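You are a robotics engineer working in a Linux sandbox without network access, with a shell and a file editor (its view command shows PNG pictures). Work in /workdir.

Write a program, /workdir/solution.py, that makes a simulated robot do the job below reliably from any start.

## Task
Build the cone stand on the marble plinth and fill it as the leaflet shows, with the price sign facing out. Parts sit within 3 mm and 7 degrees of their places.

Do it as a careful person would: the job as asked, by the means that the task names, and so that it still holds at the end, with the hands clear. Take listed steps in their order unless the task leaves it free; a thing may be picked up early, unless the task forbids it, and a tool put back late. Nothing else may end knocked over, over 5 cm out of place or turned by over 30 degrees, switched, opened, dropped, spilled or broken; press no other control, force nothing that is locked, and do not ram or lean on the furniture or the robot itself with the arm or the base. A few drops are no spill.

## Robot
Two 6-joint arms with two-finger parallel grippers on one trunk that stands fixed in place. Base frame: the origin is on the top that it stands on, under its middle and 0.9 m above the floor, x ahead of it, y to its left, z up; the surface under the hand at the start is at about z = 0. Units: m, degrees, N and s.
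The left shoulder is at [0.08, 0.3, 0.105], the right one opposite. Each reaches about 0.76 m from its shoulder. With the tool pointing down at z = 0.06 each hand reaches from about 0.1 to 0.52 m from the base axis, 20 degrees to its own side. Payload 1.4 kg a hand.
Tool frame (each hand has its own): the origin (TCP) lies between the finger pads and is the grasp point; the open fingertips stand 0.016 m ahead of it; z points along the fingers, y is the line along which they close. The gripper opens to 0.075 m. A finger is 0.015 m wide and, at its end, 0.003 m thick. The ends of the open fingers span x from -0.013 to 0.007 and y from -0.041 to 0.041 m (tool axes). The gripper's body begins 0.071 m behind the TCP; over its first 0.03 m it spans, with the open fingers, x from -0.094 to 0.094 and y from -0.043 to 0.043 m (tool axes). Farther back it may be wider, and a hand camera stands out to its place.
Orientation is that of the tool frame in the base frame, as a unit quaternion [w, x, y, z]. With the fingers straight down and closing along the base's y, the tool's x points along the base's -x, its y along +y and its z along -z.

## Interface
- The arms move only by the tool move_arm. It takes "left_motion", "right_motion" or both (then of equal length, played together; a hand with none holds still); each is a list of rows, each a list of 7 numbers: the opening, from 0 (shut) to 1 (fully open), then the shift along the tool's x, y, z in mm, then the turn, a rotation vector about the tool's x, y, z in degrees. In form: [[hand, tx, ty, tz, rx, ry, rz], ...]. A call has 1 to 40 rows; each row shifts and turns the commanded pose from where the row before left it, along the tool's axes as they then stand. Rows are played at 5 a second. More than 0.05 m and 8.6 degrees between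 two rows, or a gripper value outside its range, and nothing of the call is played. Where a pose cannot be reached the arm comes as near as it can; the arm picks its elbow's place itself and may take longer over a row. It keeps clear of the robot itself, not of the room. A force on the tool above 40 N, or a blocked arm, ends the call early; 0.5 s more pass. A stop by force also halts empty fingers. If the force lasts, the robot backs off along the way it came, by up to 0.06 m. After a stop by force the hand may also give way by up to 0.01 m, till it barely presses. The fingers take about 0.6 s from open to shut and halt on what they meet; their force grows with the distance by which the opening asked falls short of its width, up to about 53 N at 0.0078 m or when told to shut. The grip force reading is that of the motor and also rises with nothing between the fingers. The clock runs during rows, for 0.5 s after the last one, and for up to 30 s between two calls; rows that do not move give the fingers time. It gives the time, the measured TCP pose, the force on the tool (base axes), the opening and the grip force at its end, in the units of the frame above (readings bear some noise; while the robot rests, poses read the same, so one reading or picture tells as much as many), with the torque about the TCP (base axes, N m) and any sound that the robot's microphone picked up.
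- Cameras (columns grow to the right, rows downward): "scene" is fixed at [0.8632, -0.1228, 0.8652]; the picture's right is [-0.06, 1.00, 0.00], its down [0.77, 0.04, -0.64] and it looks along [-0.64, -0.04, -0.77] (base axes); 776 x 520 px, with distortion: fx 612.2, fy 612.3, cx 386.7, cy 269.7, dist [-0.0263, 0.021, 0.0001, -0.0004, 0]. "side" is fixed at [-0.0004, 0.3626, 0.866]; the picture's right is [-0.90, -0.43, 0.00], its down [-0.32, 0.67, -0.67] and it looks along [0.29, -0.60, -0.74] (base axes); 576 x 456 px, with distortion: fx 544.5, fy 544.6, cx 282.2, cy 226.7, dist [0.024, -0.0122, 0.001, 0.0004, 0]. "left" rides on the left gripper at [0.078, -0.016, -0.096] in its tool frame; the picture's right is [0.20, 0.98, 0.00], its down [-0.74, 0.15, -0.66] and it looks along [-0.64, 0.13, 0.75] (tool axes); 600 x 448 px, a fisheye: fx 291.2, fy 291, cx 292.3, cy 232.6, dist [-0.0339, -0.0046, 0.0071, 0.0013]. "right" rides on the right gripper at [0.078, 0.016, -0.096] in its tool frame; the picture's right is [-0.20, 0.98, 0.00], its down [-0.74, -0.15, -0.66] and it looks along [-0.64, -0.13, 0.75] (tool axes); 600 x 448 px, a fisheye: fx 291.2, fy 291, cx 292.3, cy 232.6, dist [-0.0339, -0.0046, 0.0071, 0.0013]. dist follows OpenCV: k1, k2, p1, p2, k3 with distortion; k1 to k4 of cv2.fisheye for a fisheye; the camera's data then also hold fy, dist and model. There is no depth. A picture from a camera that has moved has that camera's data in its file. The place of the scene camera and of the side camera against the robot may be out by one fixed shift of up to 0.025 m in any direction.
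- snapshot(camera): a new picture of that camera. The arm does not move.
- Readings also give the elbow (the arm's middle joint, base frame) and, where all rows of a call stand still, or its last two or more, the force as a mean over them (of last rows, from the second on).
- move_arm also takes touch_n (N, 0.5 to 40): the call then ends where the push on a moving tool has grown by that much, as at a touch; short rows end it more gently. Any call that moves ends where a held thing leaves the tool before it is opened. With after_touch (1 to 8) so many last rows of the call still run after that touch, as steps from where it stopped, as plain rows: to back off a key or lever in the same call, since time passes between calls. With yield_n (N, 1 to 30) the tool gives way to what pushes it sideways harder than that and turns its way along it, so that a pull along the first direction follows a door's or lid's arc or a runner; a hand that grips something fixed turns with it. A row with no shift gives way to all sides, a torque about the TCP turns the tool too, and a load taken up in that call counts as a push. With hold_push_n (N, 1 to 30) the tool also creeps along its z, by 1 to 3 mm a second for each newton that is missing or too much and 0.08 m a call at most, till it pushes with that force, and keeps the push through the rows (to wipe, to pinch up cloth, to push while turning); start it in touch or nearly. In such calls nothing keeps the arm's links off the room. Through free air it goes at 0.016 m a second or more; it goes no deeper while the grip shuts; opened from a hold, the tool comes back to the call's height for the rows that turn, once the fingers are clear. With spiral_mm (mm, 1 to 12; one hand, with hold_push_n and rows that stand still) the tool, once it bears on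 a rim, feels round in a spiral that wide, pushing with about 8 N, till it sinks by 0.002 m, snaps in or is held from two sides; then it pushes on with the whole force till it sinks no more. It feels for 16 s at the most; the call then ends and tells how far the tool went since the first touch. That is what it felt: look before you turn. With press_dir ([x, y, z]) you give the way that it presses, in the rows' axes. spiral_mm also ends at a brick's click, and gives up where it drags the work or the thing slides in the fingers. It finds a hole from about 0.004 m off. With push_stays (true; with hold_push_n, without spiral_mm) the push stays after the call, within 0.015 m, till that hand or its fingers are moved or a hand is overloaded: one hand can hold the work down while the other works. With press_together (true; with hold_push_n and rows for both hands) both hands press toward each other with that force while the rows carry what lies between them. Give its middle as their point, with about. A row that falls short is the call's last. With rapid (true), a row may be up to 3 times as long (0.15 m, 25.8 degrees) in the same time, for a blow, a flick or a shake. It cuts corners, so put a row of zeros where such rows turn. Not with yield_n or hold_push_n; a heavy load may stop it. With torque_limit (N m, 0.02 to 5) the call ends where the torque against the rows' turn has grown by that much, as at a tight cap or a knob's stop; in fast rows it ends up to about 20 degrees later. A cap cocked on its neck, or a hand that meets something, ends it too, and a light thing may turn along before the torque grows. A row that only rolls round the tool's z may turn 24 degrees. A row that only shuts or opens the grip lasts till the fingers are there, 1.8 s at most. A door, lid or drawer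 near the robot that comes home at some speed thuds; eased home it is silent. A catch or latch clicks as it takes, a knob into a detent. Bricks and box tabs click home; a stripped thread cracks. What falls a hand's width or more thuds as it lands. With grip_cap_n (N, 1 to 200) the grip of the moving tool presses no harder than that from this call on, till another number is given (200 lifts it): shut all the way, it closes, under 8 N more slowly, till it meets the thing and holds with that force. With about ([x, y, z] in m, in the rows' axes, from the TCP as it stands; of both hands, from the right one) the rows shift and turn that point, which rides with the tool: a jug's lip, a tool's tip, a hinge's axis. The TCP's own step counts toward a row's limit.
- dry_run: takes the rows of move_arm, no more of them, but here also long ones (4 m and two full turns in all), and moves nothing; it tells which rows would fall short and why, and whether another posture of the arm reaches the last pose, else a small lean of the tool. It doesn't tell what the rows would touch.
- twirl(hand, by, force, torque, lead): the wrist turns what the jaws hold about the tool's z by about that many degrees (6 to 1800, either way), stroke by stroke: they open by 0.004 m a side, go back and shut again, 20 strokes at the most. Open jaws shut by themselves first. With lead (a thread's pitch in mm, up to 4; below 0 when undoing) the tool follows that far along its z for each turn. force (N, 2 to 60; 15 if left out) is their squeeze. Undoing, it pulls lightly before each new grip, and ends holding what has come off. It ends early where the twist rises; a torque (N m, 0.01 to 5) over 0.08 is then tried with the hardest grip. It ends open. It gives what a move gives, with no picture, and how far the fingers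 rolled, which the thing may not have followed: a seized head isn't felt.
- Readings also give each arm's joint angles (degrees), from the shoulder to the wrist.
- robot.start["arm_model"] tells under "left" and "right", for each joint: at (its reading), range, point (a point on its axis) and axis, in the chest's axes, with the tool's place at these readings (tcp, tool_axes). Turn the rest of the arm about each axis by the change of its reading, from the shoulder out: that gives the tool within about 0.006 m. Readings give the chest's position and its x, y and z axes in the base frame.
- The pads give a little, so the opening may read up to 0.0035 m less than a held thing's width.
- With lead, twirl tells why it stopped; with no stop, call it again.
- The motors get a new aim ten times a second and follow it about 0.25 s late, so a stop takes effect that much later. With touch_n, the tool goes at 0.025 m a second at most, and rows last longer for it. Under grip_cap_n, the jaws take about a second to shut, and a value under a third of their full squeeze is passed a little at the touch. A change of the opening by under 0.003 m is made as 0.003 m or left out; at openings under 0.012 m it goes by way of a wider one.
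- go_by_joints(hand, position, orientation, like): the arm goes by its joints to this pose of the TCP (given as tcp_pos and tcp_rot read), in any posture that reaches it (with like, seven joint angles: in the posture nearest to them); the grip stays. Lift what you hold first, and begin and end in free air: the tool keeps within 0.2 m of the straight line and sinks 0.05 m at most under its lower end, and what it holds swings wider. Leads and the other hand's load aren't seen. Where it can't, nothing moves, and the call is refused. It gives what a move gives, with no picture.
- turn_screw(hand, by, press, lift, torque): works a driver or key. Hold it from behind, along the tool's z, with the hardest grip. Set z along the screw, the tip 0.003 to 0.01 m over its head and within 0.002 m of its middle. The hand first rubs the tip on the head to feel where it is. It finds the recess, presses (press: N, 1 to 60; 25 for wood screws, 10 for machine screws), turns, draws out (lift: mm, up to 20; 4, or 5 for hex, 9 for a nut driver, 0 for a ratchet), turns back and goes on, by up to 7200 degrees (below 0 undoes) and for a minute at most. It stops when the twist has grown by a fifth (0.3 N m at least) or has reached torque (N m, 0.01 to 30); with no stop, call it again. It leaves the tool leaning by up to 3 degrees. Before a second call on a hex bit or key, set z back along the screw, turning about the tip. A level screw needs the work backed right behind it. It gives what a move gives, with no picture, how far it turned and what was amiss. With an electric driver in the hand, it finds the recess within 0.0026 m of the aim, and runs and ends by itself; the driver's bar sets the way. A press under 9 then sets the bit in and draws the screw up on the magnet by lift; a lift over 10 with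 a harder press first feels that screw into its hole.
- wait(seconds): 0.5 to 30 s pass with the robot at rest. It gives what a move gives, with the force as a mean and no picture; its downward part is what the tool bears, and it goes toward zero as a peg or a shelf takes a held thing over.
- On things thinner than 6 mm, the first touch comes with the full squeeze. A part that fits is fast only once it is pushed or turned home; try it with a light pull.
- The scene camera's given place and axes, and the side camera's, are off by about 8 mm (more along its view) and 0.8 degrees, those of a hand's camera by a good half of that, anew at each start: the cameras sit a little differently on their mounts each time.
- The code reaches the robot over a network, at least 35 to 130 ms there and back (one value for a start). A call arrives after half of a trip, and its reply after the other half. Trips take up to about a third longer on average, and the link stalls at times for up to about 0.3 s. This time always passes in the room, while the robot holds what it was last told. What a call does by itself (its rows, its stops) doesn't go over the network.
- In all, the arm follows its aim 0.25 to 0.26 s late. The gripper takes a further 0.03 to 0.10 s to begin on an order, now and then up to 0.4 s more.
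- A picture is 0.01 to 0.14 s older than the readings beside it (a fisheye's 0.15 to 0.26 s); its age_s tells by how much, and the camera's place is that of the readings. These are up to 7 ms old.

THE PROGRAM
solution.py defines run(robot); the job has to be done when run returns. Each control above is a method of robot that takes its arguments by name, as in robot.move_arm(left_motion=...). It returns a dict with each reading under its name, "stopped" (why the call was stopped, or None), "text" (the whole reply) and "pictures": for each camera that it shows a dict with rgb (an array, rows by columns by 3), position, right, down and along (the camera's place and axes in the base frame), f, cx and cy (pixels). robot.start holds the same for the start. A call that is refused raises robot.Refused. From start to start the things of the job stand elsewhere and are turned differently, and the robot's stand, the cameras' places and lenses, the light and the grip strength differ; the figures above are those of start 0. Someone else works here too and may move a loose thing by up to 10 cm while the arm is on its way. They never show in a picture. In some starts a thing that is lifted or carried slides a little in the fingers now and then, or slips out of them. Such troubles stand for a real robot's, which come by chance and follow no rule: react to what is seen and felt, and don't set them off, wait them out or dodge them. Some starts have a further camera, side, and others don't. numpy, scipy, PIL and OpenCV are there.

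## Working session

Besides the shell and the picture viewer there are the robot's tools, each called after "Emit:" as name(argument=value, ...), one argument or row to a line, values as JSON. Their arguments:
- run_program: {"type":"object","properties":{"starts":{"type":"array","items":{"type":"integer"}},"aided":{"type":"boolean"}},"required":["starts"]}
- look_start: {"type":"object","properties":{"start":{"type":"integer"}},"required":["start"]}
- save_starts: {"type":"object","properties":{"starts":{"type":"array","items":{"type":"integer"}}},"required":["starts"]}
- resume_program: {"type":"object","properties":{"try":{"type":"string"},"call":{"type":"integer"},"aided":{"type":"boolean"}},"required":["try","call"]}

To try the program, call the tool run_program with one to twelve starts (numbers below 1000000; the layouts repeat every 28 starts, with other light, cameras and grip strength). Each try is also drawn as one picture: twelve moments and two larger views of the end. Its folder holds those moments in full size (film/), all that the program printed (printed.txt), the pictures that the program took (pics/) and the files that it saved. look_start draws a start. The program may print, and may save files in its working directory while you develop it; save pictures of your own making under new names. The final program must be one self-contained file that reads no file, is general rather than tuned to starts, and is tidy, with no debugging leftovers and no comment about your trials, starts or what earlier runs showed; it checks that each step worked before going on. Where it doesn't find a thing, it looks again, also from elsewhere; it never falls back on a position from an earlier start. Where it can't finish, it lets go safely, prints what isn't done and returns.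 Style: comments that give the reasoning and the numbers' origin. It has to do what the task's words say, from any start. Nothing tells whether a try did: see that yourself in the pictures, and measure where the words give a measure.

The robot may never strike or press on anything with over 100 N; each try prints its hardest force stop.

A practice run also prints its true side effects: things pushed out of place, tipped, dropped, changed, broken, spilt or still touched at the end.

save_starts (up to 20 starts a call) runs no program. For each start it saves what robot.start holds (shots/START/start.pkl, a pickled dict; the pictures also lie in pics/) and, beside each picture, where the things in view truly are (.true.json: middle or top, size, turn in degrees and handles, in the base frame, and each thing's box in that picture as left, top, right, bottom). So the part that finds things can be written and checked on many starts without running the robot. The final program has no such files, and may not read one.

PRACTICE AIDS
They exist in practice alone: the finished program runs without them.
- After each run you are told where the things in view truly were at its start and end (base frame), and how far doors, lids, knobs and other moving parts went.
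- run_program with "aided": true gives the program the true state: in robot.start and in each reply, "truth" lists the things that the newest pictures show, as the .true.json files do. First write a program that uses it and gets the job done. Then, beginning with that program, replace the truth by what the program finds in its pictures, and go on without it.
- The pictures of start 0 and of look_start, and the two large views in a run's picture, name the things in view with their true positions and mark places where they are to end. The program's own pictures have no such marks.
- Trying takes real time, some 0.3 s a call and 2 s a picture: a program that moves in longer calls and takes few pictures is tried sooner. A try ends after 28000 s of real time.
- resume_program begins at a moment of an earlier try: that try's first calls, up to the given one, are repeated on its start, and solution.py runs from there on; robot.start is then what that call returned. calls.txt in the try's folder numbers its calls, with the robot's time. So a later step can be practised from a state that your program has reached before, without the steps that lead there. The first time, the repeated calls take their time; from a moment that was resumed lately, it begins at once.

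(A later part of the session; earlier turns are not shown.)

```bash
cd /workdir; cat src/p4_vision.py
```

```text
# ---------------------------------------------------------------- seeing

def ramp(value, low, high):
    return np.clip((value - low) / (high - low), 0, 1)


class Picture:
    """A picture, with a map from 0 to about 1 for each colour of the things."""
    CLEAR_DROP = 0.3  # a fall in a colour map that surely is an edge
    EDGE_NOISE = 0.8  # px; more than one sample's scatter, since neighbours err together

    def __init__(self, camera, rgb):
        self.camera = camera
        rgb = rgb.astype(np.float32)
        high, low = rgb.max(2), rgb.min(2)
        grey = rgb[(high > 60) & (high < 250) & (high - low < 0.16 * high)]  # steel, floor, marble
        self.rgb = rgb * (grey.mean() / grey.mean(0)) if len(grey) > 2000 else rgb
        smooth = cv2.GaussianBlur(self.rgb, (0, 0), 0.7)
        high, low = smooth.max(2), smooth.min(2)
        r, g, b = np.moveaxis(smooth / (high + 8)[..., None], -1, 0)
        level = max(np.percentile(low, 93), 150)
        self.colours = np.stack([
            ramp(np.log((low + 8) / level), -1.5, 0.3) * 1.3,
            1 - ramp(high / level, 0.15, 0.55),
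            ramp(r - g, 0.04, 0.15) * ramp(g - b, 0.03, 0.16),
            ramp(r - g, 0.06, 0.16) * ramp(r - g, 0.55, 0.45) * ramp(g - b, 0.08, 0.01) * ramp(high / level, 0.15, 0.3),
            ramp(r - g, 0.42, 0.58) * ramp(g - b, 0.2, 0.1),
            ramp(g - b, 0.3, 0.45) * ramp(r - g, 0.42, 0.3) * ramp(r - g, -0.08, 0.04),
            ramp(g - r, 0.12, 0.35) * ramp(g - b, 0.05, 0.2)], -1).astype(np.float32)

    def colour_at(self, points, colours):
        """The colour maps at points of the camera's frame; NaN outside the picture."""
        pixels = self.camera.project(points)
        inside = self.camera.covers(pixels)
        u, v = np.moveaxis(np.where(inside[..., None], pixels + 0.5, 0).astype(int), -1, 0)
        return np.where(inside, self.colours[v, u, colours], np.nan)

    def contrast(self, shape, poses, width, pick):
        """For many poses at once: how much of the outline has its colour inside, and not outside,
        at a distance of so many pixels."""
        eye = inv(poses)[..., :3, 3]
        points, across, showing = shape.outline(eye, pick)
        step = across * (width / self.camera.focal[0] * norm(points - eye[..., None, :], axis=-1))[..., None]
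        inner, outer = (self.colour_at(moved(poses, points + way * step), shape.colours[pick])
                        for way in (-1, 1))
        return np.nansum(np.clip((inner - outer) / (2 * self.CLEAR_DROP), -0.5, 1) * showing, -1)

    def edge_offsets(self, points, steps, colours, reach):
        """How many steps from each point its edge lies (NaN if none is within reach), and
        whether its colour is there at all.

        The colour map picks the edge, or else, as for wood before wood, a sharp change of shade.
        The picture's own steepest change then places it finely."""
        offsets = np.arange(-reach - 2, reach + 2.1, 0.5)
        pixels = self.camera.project(points[:, None] + offsets[:, None] * steps[:, None])
        rows = np.arange(len(points))
        profile = np.zeros(pixels.shape[:2], np.float32)
        for colour in np.unique(colours):
            profile[colours == colour] = cv2.remap(self.colours[..., colour], pixels[colours == colour],
                                                   None, cv2.INTER_LINEAR)
        shades = cv2.remap(self.rgb, pixels, None, cv2.INTER_CUBIC)
        change = norm(shades[:, :-2] - shades[:, 2:], axis=-1)
        sharpness = change[:, 2:-2] / (norm(shades[:, 3:-3], axis=-1) + 60) * (profile[:, :-6] > 0.5)
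        drop = np.maximum(profile[:, :-6] - profile[:, 6:], np.minimum(sharpness * 2.2, 0.6 * self.CLEAR_DROP + sharpness / 10))
        best = np.argmax(drop * np.exp(-0.5 * (offsets[3:-3] / reach) ** 2), 1)
        near = np.clip(best[:, None] + 2 + np.arange(-2, 3), 1, change.shape[1] - 2)
        peak = near[rows, change[rows[:, None], near].argmax(1)]
        before, at, after = (change[rows, peak + i] for i in (-1, 0, 1))
        fine = np.clip(0.5 * (before - after) / np.minimum(before - 2 * at + after, -1e-3), -1, 1)
        found = drop[rows, best] > 0.35 * self.CLEAR_DROP
        return np.where(found, offsets[peak + 1] + 0.5 * fine, np.nan), profile[:, offsets < 0].max(1) > 0.4


def edge_jacobian(camera, points, across, eye):
    """How many pixels each edge sample moves across itself for a step of the thing."""
    return np.c_[across, np.cross(points, across)] * (camera.focal[0] / norm(points - eye, axis=1))[:, None]


class Fit:
    """A shape's outline fitted to a picture, from an expected pose in the camera's frame.

    pose, information: the result, and how well the picture alone fixes it.
    expected, matched: how many samples should show, and how many of these lie on an edge.
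    absent: the share of them that lacks the thing's colour."""

    def __init__(self, picture, shape, expected_pose, cov, visible):
        self.picture, self.shape = picture, shape
        self.pose, self.information = expected_pose, np.zeros((6, 6))
        self.matched, self.absent = 0, 1
        self.pick = visible(expected_pose)
        if len(self.pick) >= 12:
            self.scatter(cov)
            self.pick = visible(self.pose)
        self.expected = len(self.pick)
        if self.expected >= 12:
            self.refine(expected_pose, inv(cov))

    @property
    def share(self):
        return self.matched / max(self.expected, 12)

    def edges(self):
        eye = inv(self.pose)[:3, 3]
        points, across, showing = self.shape.outline(eye, self.pick)
        return points, across, showing, edge_jacobian(self.picture.camera, points, across, eye)

    def scatter(self, cov):
        """Tries many poses and closes in on the best, until the outline is within a pixel or two."""
        J, pick = self.edges()[3], self.pick[::len(self.pick) // 90 + 1]
        weight, mean = inv(cov), np.zeros(6)
        for _ in range(8):
            blur = np.sqrt(dot(J @ cov, J).mean())
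            if blur < 1.2:
                break
            steps = RANDOM.multivariate_normal(mean, 1.5 * cov, int(min(150 * blur, 1500)), method='cholesky')
            scores = self.picture.contrast(self.shape, self.pose @ motion(steps), np.clip(0.6 * blur, 1.5, 7), pick)
            best = steps[np.argsort(0.25 * dot(steps @ weight, steps) - scores)[:16]]
            mean, cov = best.mean(0), 0.9 * np.cov(best.T) + 0.05 * cov
        self.pose = self.pose @ motion(mean)

    def refine(self, expected_pose, weight):
        """Robust least squares on the edges' offsets. A seventh unknown is the bleed by which
        blur widens the whole outline, which would otherwise pass for nearness."""
        prior = np.pad(weight, (0, 1))
        prior[6, 6] = 1 / 0.3 ** 2
        for reach in (5, 4, 3, 2, 2):
            points, across, showing, J = self.edges()
            steps = across / norm(J[:, :3], axis=1)[:, None] @ self.pose[:3, :3].T
            offsets, coloured = self.picture.edge_offsets(moved(self.pose, points), steps,
                                                          self.shape.colours[self.pick], reach)
            found = showing & ~np.isnan(offsets)
            J, offsets = np.c_[J, np.ones(len(J))][found], offsets[found]
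            pull, step = prior @ np.r_[step_between(self.pose, expected_pose), 0], np.zeros(7)
            for scale in np.array([2, 1, 0.6, 0.5]) * max(1, reach / 2.5):
                trust = 1 / (1 + ((offsets - J @ step) / scale) ** 2) / Picture.EDGE_NOISE ** 2
                normal = (J.T * trust) @ J
                step = np.linalg.solve(normal + prior, J.T @ (trust * offsets) + pull)
            self.pose = self.pose @ motion(step[:6])
        self.matched, self.absent = int((abs(offsets - J @ step) < 1).sum()), 1 - coloured.mean()
        sharp = normal[:6, :6] - np.outer(normal[6, :6], normal[6, :6]) / (normal + prior)[6, 6]
        self.information = np.linalg.solve(np.eye(6) + sharp @ self.shape.roughness, sharp)
        # The filter has its own prior, so it gets the pose with this fit's prior taken out again.
        away = step_between(expected_pose, self.pose)
        self.seen = self.pose @ motion(np.linalg.solve(sharp + 0.05 * weight, weight @ away))


class Scene:
    """Everything on the table: the two arms and the things, known or not yet."""
    POLE = np.array([(0, 0, z, 50 if z < 100 else 25) for z in range(25, 700, 35)], float)
    SELF_GAP = 25
    TABLE = np.array([[60, -760], [640, 660]])  # where things may be: what the arms can reach

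    def __init__(self, start):
        self.belief = Belief()
        self.arms = [Arm(self.belief, side, start) for side in ('right', 'left')]
        self.overview = FixedCamera(self.belief, 'scene', start['pictures']['scene'])
        self.things, self.keep_out = [], []

    def new(self, name, shape, flat=False):
        self.things.append(Thing(self.belief, name, shape, flat))
        return self.things[-1]

    def solids(self, without=()):
        return [(solid, thing.pose @ solid.frame) for thing in self.things
                if thing.known and thing not in without for solid in thing.shape.solids]

    def cargo(self, carrier):
        return [thing for thing in self.things if thing.carrier is carrier and thing.local is not None]

    def in_sight(self, camera, view, points, solids, balls):
        """Which points (base frame) the camera at this pose has in its picture and unhidden."""
        seen = camera.covers(camera.project(moved(inv(view), points)))
        eye = view[:3, 3]
        rays, centres = points[seen] - eye, balls[:, :3] - eye
        apart = norm(centres, axis=1) > balls[:, 3] + 25  # leaves out the camera's own housing
        along = np.clip(rays @ centres[apart].T / dot(rays, rays)[:, None], 0, 1)
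        misses = norm(along[..., None] * rays[:, None] - centres[apart], axis=2) - balls[apart, 3]
        seen[seen] = misses.min(1) > 1.5
        for solid, frame in solids:
            if seen.any():
                back = inv(frame)
                seen[seen] = ~solid.blocks(moved(back, eye[None])[0], moved(back, points[seen]))
        return seen

    def visible(self, camera, view, shape, T, solids, balls):
        """The numbers of the edge samples that show, of a shape at the pose T."""
        points, _, showing = shape.outline((inv(T) @ view)[:3, 3])
        own = [(solid, T @ solid.frame) for solid in shape.solids]
        return np.flatnonzero(showing)[self.in_sight(camera, view, moved(T, points[showing]), own + solids, balls)]

    def robot_balls(self):
        return np.vstack([arm.balls() for arm in self.arms] + [self.POLE])

    def fit(self, picture, thing, expected, cov):
        camera, solids, balls = picture.camera, self.solids([thing]), self.robot_balls()
        return Fit(picture, thing.shape, expected, cov,
                   lambda T: self.visible(camera, camera.pose, thing.shape, camera.pose @ T, solids, balls))

    def study(self, picture, subjects=()):
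        """Tracks the known things in a picture, and searches it for the others and for the missed.

        Returns the things that showed. A thing that merely fits badly counts as missed only if
        it is among the subjects of the picture, since chance views are often poor."""
        seen = set()
        for thing in self.things:
            if thing.known:
                thing.loosen(thing.leeway / (25 if thing.held else 80))  # keeps the filter open to news
                if self.track(picture, thing, thing in subjects):
                    seen.add(thing)
                    thing.misses, thing.confirmed = 0, True
        for thing in self.things:
            astray = thing.misses or not (thing.confirmed or thing.carrier)
            if astray and not thing.held and self.detect(picture, thing):
                thing.misses, thing.confirmed = 0, False
        return seen

    def track(self, picture, thing, insist):
        """Corrects the belief by a thing's outline near its believed place; True if it is there."""
        camera, belief = picture.camera, self.belief
        expected, cov = belief.doubt(camera, thing)
        if not camera.resolves(thing.shape, expected):
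            return False
        fit = self.fit(picture, thing, expected, cov)
        if fit.expected < 20:
            return False
        if fit.share < 0.6 or belief.surprise(camera, thing, fit) > 25:
            if fit.expected < 0.35 * thing.shape.outline(inv(expected)[:3, 3])[2].sum() and not insist:
                return False
            for times in (1, 3)[:1 + insist]:  # it may have been nudged, or have slid
                wide = self.fit(picture, thing, expected, cov + thing.scatter(times * thing.leeway))
                if wide.share > 0.7 and wide.matched >= 30:
                    thing.loosen(times * thing.leeway)
                    fit = wide
                    break
            else:
                thing.misses += fit.share < 0.5 and (insist or fit.absent > 0.6)
                return False
        belief.correct(camera, thing, fit)
        return True

    def detect(self, picture, thing):
        """Looks for a thing anywhere in a picture, and puts it there if it is found."""
        camera, shape, tries = picture.camera, thing.shape, []
        for guess in self.guesses(picture, thing, [0] if thing.flat else [0, BOARD_TOP]):
            for angle in (0, np.pi):  # the outline may hardly tell the two ways round apart
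                T = shift(*guess[:3, 3]) @ turn(Z, angle) @ pose(guess[:3, :3], np.zeros(3))
                fit = self.fit(picture, thing, inv(camera.pose) @ T, np.diag(spread(shape.size / 40 + 2, 4) ** 2))
                whole = shape.outline(inv(fit.pose)[:3, 3])[2].sum()
                if fit.share > (0.6 if thing.flat else 0.72) and fit.matched > max(0.4 * whole, 25) and self.is_filled(picture, thing, fit):
                    fits = [fit] + [self.fit(picture, load, fit.pose @ load.local, np.diag(spread(1.5, 1) ** 2))
                                    for load in self.cargo(thing)]
                    if sum(one.matched - 0.62 * one.expected for one in fits) > 0:
                        tries.append((sum(2 * one.matched - one.expected for one in fits), T, fit))
        if not tries:
            return False
        _, T, fit = max(tries, key=lambda one: one[0])
        before = thing.carrier, thing.local, self.belief.cov.copy()
        thing.put(None, T, spread((100, 100, 0.1), (0.03, 0.03, 30)) if thing.flat else spread((50, 50, 6), (8, 8, 30)))
        if self.belief.surprise(camera, thing, fit) > 30:
            thing.carrier, thing.local, self.belief.cov = before
            return False
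        self.belief.correct(camera, thing, fit)
        return True

    def is_filled(self, picture, thing, fit):
        """Whether a fitted outline has the thing's colour all over, and is not that of its like."""
        camera = picture.camera
        points = moved(camera.pose @ fit.pose, thing.shape.balls[:, :3])
        for other in self.things:
            if other is not thing and other.known and not other.misses and other.shape.colour == thing.shape.colour:
                if norm(other.pose[:3, 3] - (camera.pose @ fit.pose)[:3, 3]) < 0.25 * min(thing.shape.size, other.shape.size):
                    return False
        points = points[self.in_sight(camera, camera.pose, points, self.solids([thing]), self.robot_balls())]
        colours = picture.colour_at(moved(inv(camera.pose), points), thing.shape.colour)
        return len(points) > 0 and (colours > 0.5).mean() > 0.5

    def guesses(self, picture, thing, levels):
        """Poses in which the thing may rest on these levels, the likeliest first.

        Each guess puts a random point of the thing under a random pixel of its colour. A few
        inner points weed out most guesses, and the outline ranks the rest."""
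        camera, shape = picture.camera, thing.shape
        view, eye = camera.pose, camera.pose[:3, 3]
        pixels = np.argwhere(picture.colours[::3, ::3, shape.colour] > 0.75)[:, ::-1] * 3
        rays = camera.rays(RANDOM.permutation(pixels)[:1500]) @ view[:3, :3].T
        rays = rays[rays[:, 2] < -0.1]
        spots = eye + rays * ((max(levels) + 25 - eye[2]) / rays[:, 2:])
        rays = rays[self.on_table(spots) & self.in_sight(camera, view, spots, self.solids([thing]), self.robot_balls())]
        if len(rays) < 8:
            return []
        count = min(300 * len(rays), 30000)
        body = RANDOM.permutation(shape.balls[:, :3])
        poses = (shift(0, 0, RANDOM.choice(levels, count)) @ turn(Z, RANDOM.uniform(0, 2 * np.pi, count))
                 @ RANDOM.choice(shape.rests, count))
        anchors, rays = moved(poses, RANDOM.choice(body, count)[:, None])[:, 0], RANDOM.choice(rays, count)
        poses[:, :3, 3] += eye + rays * ((anchors[:, 2:] - eye[2]) / rays[:, 2:]) - anchors
        poses = poses[self.on_table(poses[:, :3, 3]) & camera.resolves(shape, inv(view) @ poses)]
        filled = np.nansum(picture.colour_at(moved(inv(view) @ poses, body[:16]), shape.colour) > 0.6, -1)
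        poses = poses[np.argsort(-filled)[:6000]]
        scores = picture.contrast(shape, inv(view) @ poses, np.clip(shape.size / 30, 4, 9),
                                  slice(None, None, len(shape.edges) // 130 + 1))
        guesses = []
        for T in poses[np.argsort(-scores)[:60]]:
            if all(norm(moved(T, body[:16]) - moved(other, body[:16]), axis=1).mean() > shape.size / 6
                   for other in guesses):
                guesses.append(T)
        return guesses[:4]

    def on_table(self, points):
        return ((points[:, :2] > self.TABLE[0]) & (points[:, :2] < self.TABLE[1])).all(1)
```

```bash
cd /workdir; cat src/p5_plan.py src/p6_move.py
```

```text
# ---------------------------------------------------------------- planning

BACK_OFF = 45  # a hand comes to a grasp, and leaves it, along this much of its own z


class Grasps:
    """The ways to pinch a shape: tool poses in its frame, with the widths and a cost for each."""

    def __init__(self, shape, families):
        """A family is (point, closing axis, angles of the fingers from straight down, cost)."""
        solid, tools, widths, costs = shape.solids[0], [], [], []
        for point, closing, angles, cost in families:
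            for angle, way, depth in itertools.product(angles, (1, -1), (3, 9, 12.5)):
                y, z = way * closing, rotation(angle * DEG * closing) @ -Z
                tool = pose(np.array([np.cross(y, z), y, z]).T, point - depth * z)
                width = self.width(solid, inv(solid.frame) @ tool, depth)
                palm = hand_balls('left', 0)[2 * len(FINGER):]
                if width and (solid.distance(moved(inv(solid.frame) @ tool, palm[:, :3])) > palm[:, 3] + 4).all():
                    tools.append(tool)
                    widths.append(width)
                    costs.append(cost + 0.5 * (depth - 3))  # the very tips hold less well
        self.tools, self.widths, self.costs = np.array(tools), np.array(widths), np.array(costs)

    @staticmethod
    def width(solid, tool, depth):
        """The gap at which the fingers meet the solid; None if they would not meet it near their tips."""
        along, back, _ = np.array(FINGER_SECTIONS).T
        face = np.array([(x, 0, z) for z in np.arange(15, -50, -2.0)
                         for x in np.arange(7.5, np.interp(-z, -along, back), -2.0)])
        halves = np.arange(1, GAP_OPEN / 2, 0.5)
        inside = solid.distance(moved(tool, face[:, None] + np.outer(halves, Y))) < 0
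        widths = 2 * (inside * halves).max(1)
        near = norm(face - depth * Z, axis=1) < 13
        return widths.max() if widths[near].max() > max(widths.max() - 1, 0) else None


TAKING, LEAVING = 6, 4  # what each finger has to spare as the hand comes for a thing, or leaves it


def opening(width, spare):
    return np.minimum(width + 2 * spare, GAP_OPEN)


class Planner:
    """Clearance, paths, views and grasps for one arm among the things as they are now believed.

    without: things to leave out. alone: the other arm will be out of the way by then."""
    LEVERS = np.array([600, 600, 500, 260, 220, 140])  # how far a joint's radian moves the hand

    def __init__(self, scene, arm, without=(), alone=False):
        self.scene, self.arm = scene, arm
        self.load = moved_balls(arm.held.local, arm.held.shape.balls) if arm.held else np.zeros((0, 4))
        self.solids = [(solid, inv(frame)) for solid, frame in scene.solids([arm.held, *without])]
        self.solids += [(solid, inv(solid.frame)) for solid in scene.keep_out]
        other = scene.arms[arm is scene.arms[0]]
        # The robot refuses to come within about 4 cm of itself.
        bulk = arm_balls(other.frames)[:3] if alone else np.vstack([other.balls()[2 * len(FINGER):], [*other.pose[:3, 3], 25]])
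        self.robot = np.vstack([bulk, scene.POLE]) + [0, 0, 0, 30]

    def clearance(self, postures, gap, loaded=True):
        """The least distance to anything in each posture; gap is one number or one for each."""
        frames = link_frames(self.arm.base, postures)
        hand = np.tile(hand_balls(self.arm.side, 0), (len(postures), 1, 1))
        hand[:, :len(FINGER), 1] += np.reshape(gap, (-1, 1)) / 2
        hand[:, len(FINGER):2 * len(FINGER), 1] -= np.reshape(gap, (-1, 1)) / 2
        hand[:, 2 * len(FINGER):, 3] += 2
        hand[..., :3] = moved(frames[:, 6], hand[..., :3])
        links = arm_balls(frames) + [0, 0, 0, 5]
        bulky = np.concatenate([hand[:, 2 * len(FINGER):], hand[:, [1, len(FINGER) + 1]]], 1)
        balls = np.concatenate([hand, links[:, 4:]] + [moved_balls(frames[:, 6], self.load)] * loaded, 1)
        least = np.minimum((balls[..., 2] - balls[..., 3]).min(1), self.apart(bulky, links[:, :7]) - self.scene.SELF_GAP)
        least = np.minimum(least, self.apart(np.concatenate([bulky, links[:, 9:]], 1), self.robot[None]))
        for solid, back in self.solids:
            near = solid.box_distance(moved(back, frames[:, 6, :3, 3])) < 330
            points, radii = moved(back, balls[near, :, :3]), balls[near, :, 3]
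            distances = solid.box_distance(points) - radii
            close = distances < 40
            distances[close] = solid.distance(points[close]) - radii[close]
            least[near] = np.minimum(least[near], distances.min(1))
        return least

    @staticmethod
    def apart(these, those):
        squares = (dot(these[..., :3], these[..., :3])[..., None] + dot(those[..., :3], those[..., :3])[:, None]
                   - 2 * these[..., :3] @ np.swapaxes(those[..., :3], 1, 2))
        return (np.sqrt(abs(squares)) - these[..., 3:] - those[:, None, :, 3]).min((1, 2))

    def between(self, a, b, step_mm):
        return np.linspace(a, b, int(norm((b - a) * self.LEVERS) / step_mm) + 2)

    def route(self, goal, gap, margin):
        """Postures from the present one to the goal, straight between them (RRT-connect).

        Near its two ends a path need only keep the clearance that these have."""
        start = self.arm.posture(self.arm.pose)
        ends = np.array([start, goal])
        tight = np.minimum(self.clearance(ends, gap) - 1.5, margin)

        def free(a, b):
            postures = self.between(a, b, 14)
            away = norm((postures[:, None] - ends) * self.LEVERS, axis=2)
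            needed = np.minimum((tight + 0.12 * np.maximum(away - 15, 0)).min(1), margin)
            return all((self.clearance(postures[i::4], gap) > needed[i::4]).all() for i in range(min(4, len(postures))))

        trees = [[(start, None)], [(goal, None)]]

        def grow(tree, target, reach):
            nearest = min(tree, key=lambda node: norm((node[0] - target) * self.LEVERS))
            share = min(1, reach / (norm((target - nearest[0]) * self.LEVERS) + 1e-9))
            posture = nearest[0] + share * (target - nearest[0])
            if free(nearest[0], posture):
                tree.append((posture, nearest))
                return tree[-1]

        def branch(node):
            return branch(node[1]) + [node[0]] if node else []

        if free(start, goal):
            return [start, goal]
        for count in range(1500):
            mine, theirs = trees[count % 2], trees[1 - count % 2]
            target = np.clip(RANDOM.normal(ends[RANDOM.integers(2)] - [0, 0.3, 0, 0, 0, 0], 0.5),
                             JOINT_LOW + 8 * DEG, JOINT_HIGH - 8 * DEG)
            target[2] = max(target[2], -55 * DEG)
            node = grow(mine, target, RANDOM.choice([40, 120, 250]))
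            joint = node and grow(theirs, node[0], np.inf)
            if joint:
                path = (branch(node) + branch(joint)[-2::-1])[::1 if mine is trees[0] else -1]
                break
        else:
            raise Trouble(f'no free way for the {self.arm.side} arm')
        for _ in range(25):  # cuts corners
            if len(path) > 2:
                i, j = np.sort(RANDOM.choice(len(path) - 1, 2, replace=False))
                a, b = (path[k] + RANDOM.choice([0, 0.5, 1]) * (path[k + 1] - path[k]) for k in (i, j))
                if free(a, b):
                    path = path[:i + 1] + [a, b] + path[j + 1:]
                    path = path[:1] + [b for a, b in zip(path, path[1:]) if norm(b - a) > 1e-6]
        return path

    def views(self, target, distances, margin, count=24):
        """Free postures in which the camera has the target above or between the fingertips."""
        size = 5000
        rise = np.arcsin(RANDOM.uniform(0.25, 1, size))
        aims = (shift(*target) @ turn(Z, RANDOM.uniform(0, 2 * np.pi, size)) @ turn(Y, np.pi / 2 + rise)
                @ shift(0, 0, -RANDOM.uniform(*distances, size)) @ turn(Z, RANDOM.uniform(0, 2 * np.pi, size))
                @ turn(X, RANDOM.uniform(-24, -6, size) * DEG) @ turn(Y, RANDOM.uniform(-18, 18, size) * DEG))
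        postures = self.arm.posture(aims @ inv(self.arm.camera.mount))
        postures = postures[self.arm.room(postures) > 5 * DEG][:400]
        if len(postures):
            postures = postures[self.clearance(postures, self.arm.gap) > margin]
        return postures[:count]

    def outlook(self, posture):
        """The joints' frames, the camera's pose and the robot's balls in a posture."""
        frames = link_frames(self.arm.base, posture)
        other = self.scene.arms[self.arm is self.scene.arms[0]]
        balls = np.vstack([moved_balls(frames[6], hand_balls(self.arm.side, self.arm.gap)), arm_balls(frames),
                           moved_balls(frames[6], self.load), other.balls(), self.scene.POLE])
        return frames, frames[6] @ self.arm.camera.mount, balls

    def lesson(self, posture, things):
        """How much a picture of these things from a posture would teach the filter, in nats."""
        camera, cov = self.arm.camera, self.scene.belief.cov
        frames, view, balls = self.outlook(posture)
        rows = [np.zeros((1, len(cov)))]
        for thing in things:
            T = thing.pose
            pick = self.scene.visible(camera, view, thing.shape, T, self.scene.solids([thing, self.arm.held]), balls)
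            if len(pick) >= 25:
                eye = (inv(T) @ view)[:3, 3]
                J = edge_jacobian(camera, *thing.shape.outline(eye, pick)[:2], eye)
                rows.append(np.linalg.qr(J, 'r') / Picture.EDGE_NOISE @ adjoint(inv(T))
                            @ (thing.sensitivity(len(cov)) - camera.sensitivity(len(cov), frames)))
        H = np.vstack(rows)
        return 0.5 * np.linalg.slogdet(np.eye(len(H)) + H @ cov @ H.T)[1]

    def coverage(self, posture, points):
        """The share of these points that the camera would see from a posture."""
        _, view, balls = self.outlook(posture)
        return self.scene.in_sight(self.arm.camera, view, points, self.scene.solids([self.arm.held]), balls).mean()

    def merits(self, tools, widths, spare, rise):
        """Scores tool poses for taking or leaving a thing that goes straight up by `rise`.

        Above zero is fit for use: about 10 for plenty of room, less as joints or things come close."""
        ways = np.stack([tools, tools @ shift(0, 0, -BACK_OFF / 2), tools @ shift(0, 0, -BACK_OFF),
                         shift(0, 0, rise / 2) @ tools, shift(0, 0, rise) @ tools], 1)
        postures = self.arm.posture(ways)
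        merit = np.minimum(self.arm.room(postures).min(1) / DEG - 2, 10)
        merit[merit <= 0] = -np.inf
        for way, slack in enumerate([0, 0, 3, 0, 3]):
            left = merit > -10
            if left.any():
                gaps = opening(widths[left], spare) if way < 3 else widths[left]
                merit[left] = np.minimum(merit[left], 2 * (self.clearance(postures[left, way], gaps, False) - slack))
        return np.where(merit > -10, merit, -np.inf)

    def best_tools(self, shape, at, tools, widths, spare, rise):
        """For each grasp, its best merit and tool pose over the symmetries of a thing at a pose."""
        options = at @ shape.symmetries[:, None] @ tools
        merit = self.merits(options.reshape(-1, 4, 4), np.tile(widths, len(options)), spare, rise).reshape(options.shape[:2])
        merit -= 2 * (1 + options[..., 2, 2])  # a leaning hand is a little less sure
        best, each = merit.argmax(0), np.arange(len(tools))
        return merit[best, each], options[best, each]


def standard_grasps(upright, shelf, sign, cones):
    """Cheapest are the grasps that hold firmly and that the hand's own camera sees well."""
    fan = np.arange(-105, 106, 15)
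    upright.grasps = Grasps(upright, [(24 * Z, Y, fan, 0), (36 * Z, X, fan, 1), (-3 * Z, X, (-90, 90), 4)])
    shelf.grasps = Grasps(shelf, [(x * X, Y, fan[2:-2], abs(x) / 15) for x in (-34, 0, 34)])
    sign.grasps = Grasps(sign, [(17 * Z, X, fan, 0), (8 * Z, X, fan, 0.5), (15 * Z, Y, fan, 0), (21 * Z, Y, fan[4:-4], 0)])
    grasps = Grasps(cones[0], [(height * Z, Y, range(0, 136, 15), cost)
                               for height, cost in ((44, 1), (34, 0), (20, 1), (0, 3), (-20, 6))])
    for cone in cones:
        cone.grasps = grasps


# ---------------------------------------------------------------- moving and looking

class Mover:
    """Drives the arms and their cameras, and keeps the scene up to date."""
    # Spots on the table whose surroundings cover it.
    SPOTS = np.array([(470, -130), (260, -40), (290, -400), (430, 250), (500, 80), (450, 470), (300, -220),
                      (230, 200), (280, -600), (560, 330), (480, -480), (150, -100), (260, 480)])

    def __init__(self, robot):
        self.robot, self.scene = robot, Scene(robot.start)
        self.arms = self.scene.arms

    def other(self, arm):
        return self.arms[arm is self.arms[0]]

    def play(self, arm, commands, rest=2, **options):
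        """Plays commanded poses, a row each, then rows at rest. Returns why it stopped, if it did."""
        commands = [arm.command, *commands]
        commands += commands[-1:] * rest
        for first in range(0, len(commands) - 1, 40):
            part = commands[first:first + 41]
            rows = [[float(arm.grip), *(step_between(a, b) / spread(1, 1)).tolist()] for a, b in zip(part, part[1:])]
            reply = self.robot.move_arm(**{arm.side + '_motion': rows}, **options)
            for each in self.arms:
                each.take(reply)
            stop = reply['stopped'] or ('out of reach' if 'out of reach' in reply['text'] else None)
            arm.command = arm.read if stop else part[-1]
            if stop and arm.held:
                self.robot_wait(arm)
            if arm.held and arm.gap < 2:
                thing, arm.held = arm.held, None
                thing.hand_over(None, 3 * thing.leeway)
                thing.misses = 9
                raise Trouble(f'the {thing.name} slipped out of the fingers')
            if stop:
                return stop

    def robot_wait(self, arm):
        arm.take(self.robot.wait(seconds=1.5))

    def set_gap(self, arm, gap, **options):
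        arm.grip = gap / GAP_OPEN
        self.play(arm, [], rest=4, **options)

    def relax(self, arm):
        """Takes the command back to where the tool is, so that it stops pushing."""
        self.play(arm, straight(arm.command, arm.read)[1:], rest=1)
        arm.strain(3)

    def travel(self, arm, goal, margin=15):
        """Goes round all that is known to a posture."""
        planner = Planner(self.scene, arm)
        path = planner.route(goal, max(arm.gap, arm.grip * GAP_OPEN), margin)
        commands = []
        for a, b in zip(path, path[1:]):
            steps = planner.between(a, b, 16 if arm.held else 20)[1:]
            commands += [arm.reading_for(posture) for posture in [*steps, b]]  # pauses at corners
        stop = self.play(arm, [*straight(arm.command, arm.reading_for(path[0]))[1:], *commands])
        if arm.held:
            arm.held.loosen(arm.held.leeway / 4)
        if stop:
            raise Trouble(f'the {arm.side} arm stopped on its way: {stop}')

    def glide(self, arm, tool, step_mm=7, **options):
        """Moves the tool straight to a true pose nearby.

        The soft joints lag behind their command by about the same amount there as here, so the
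        command moves by just the change that the readings are to make."""
        posture = arm.posture(tool)
        if arm.room(posture) < 0:
            raise Trouble(f'the {arm.side} arm cannot reach where it should go')
        goal = arm.reading_for(posture)
        command = pose(arm.command[:3, :3] @ arm.read[:3, :3].T @ goal[:3, :3],
                       arm.command[:3, 3] - arm.read[:3, 3] + goal[:3, 3])
        return self.play(arm, straight(arm.command, command, step_mm)[1:], **options)

    def steer(self, arm, aim, points, tolerance, subjects):
        """Brings the tool to aim(), a pose that hangs on what is believed, looking as it goes.

        The joints stick and slip by some 0.2 degrees, so each move ends about a millimetre off,
        at random: it is repeated until these points of the tool happen to be within tolerance.
        Returns the things that the last picture showed."""
        def error():
            tool = aim()
            return max(norm((moved(tool, points) - moved(arm.pose, points)) * [1, 1, 0.5], axis=1).max(),
                       0.5 * tolerance * norm(step_between(arm.pose, tool)[3:]) / DEG)

        for round_ in range(3):
            for attempt in range(7):
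                if error() < tolerance * (1 + 0.08 * attempt):
                    break
                if np.any(arm.command[:3, 3] - arm.read[:3, 3] > 9) or np.any(arm.command[:3, 3] - arm.read[:3, 3] < -9):
                    self.relax(arm)
                    raise Trouble(f'something is in the way of the {arm.side} hand')
                stop = self.glide(arm, aim())
                if stop:
                    raise Trouble(f'the {arm.side} arm stopped: {stop}')
            seen = self.look(arm.camera, subjects)
            if self.watcher:
                seen |= self.look(self.watcher.camera, subjects)
            if error() < 1.5 * tolerance or any(thing.misses or not thing.confirmed for thing in subjects):
                break
        return seen

    watcher = None

    def park(self, arm):
        """Folds an arm up at its own side, out of the other's way."""
        posture = np.array([65 if arm.side == 'left' else -65, -25, 10, -45, 0, 0]) * DEG
        if arm is self.watcher:
            self.watcher = None
        if abs(arm.posture(arm.pose) - posture).max() > 8 * DEG:
            self.travel(arm, posture)

    def look(self, camera, subjects=()):
        """Takes a picture and studies it; returns the things that showed."""
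        shot = self.robot.snapshot(camera=camera.name)['pictures'][camera.name]
        return self.scene.study(Picture(camera, shot['rgb']), subjects)

    def go_to_view(self, arm, target, distances, worth, margin=20):
        """Goes to the view of a point that is worth most, the nearer first if all else is equal."""
        planner, here = Planner(self.scene, arm), arm.posture(arm.pose)
        postures = planner.views(target, distances, margin)
        values = [worth(planner, posture) - norm((posture - here) * planner.LEVERS) / 1500 for posture in postures]
        for best in np.argsort(values)[::-1][:3]:
            try:
                self.travel(arm, postures[best], margin)
                return True
            except Trouble:
                pass
        return False

    def inspect(self, arm, things, distances=(140, 250)):
        """Looks at things from where that teaches most; returns the things that showed."""
        target = np.mean([moved(thing.pose, thing.shape.balls[:, :3]).mean(0) for thing in things], 0)
        if self.go_to_view(arm, target, distances, lambda planner, posture: planner.lesson(posture, things)):
            return self.look(arm.camera, things[:1])
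        return set()

    def nearest_arm(self, spot):
        """The arm whose shoulder is nearest, once the other has made room for it."""
        arm = min(self.arms, key=lambda arm: norm(arm.base[:2, 3] - spot[:2]))
        self.park(self.other(arm))
        return arm

    def survey(self, spot):
        """Takes a picture of a spot's surroundings."""
        arm = self.nearest_arm(spot)
        patch = np.c_[np.vstack([disc(radius, *spot)[::4] for radius in (50, 110, 170)]), np.full(48, 30)]
        if self.go_to_view(arm, np.r_[spot, 20], (260, 400),
                           lambda planner, posture: 10 * planner.coverage(posture, patch), 25):
            self.look(arm.camera)

    def locate(self, thing):
        """Makes sure by a close look where a thing is. If it is not where it was, the search
        begins with the overview and goes on round that place, in ever wider circles."""
        last = thing.pose[:2, 3] if thing.known else None
        spots = list(self.SPOTS) if last is None else [last, *sorted(self.SPOTS, key=lambda spot: norm(spot - last))]
        for spot in [None, None, *spots, *spots]:
            if thing.known and thing.misses < 2:
                if thing in self.inspect(self.nearest_arm(thing.pose[:3, 3]), [thing]):
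                    return
            elif spot is not None:
                self.survey(spot)
            if spot is None and (thing.misses or not thing.known):
                for arm in self.arms:
                    self.park(arm)
                self.look(self.scene.overview)
        raise Trouble(f'the {thing.name} cannot be found')
```

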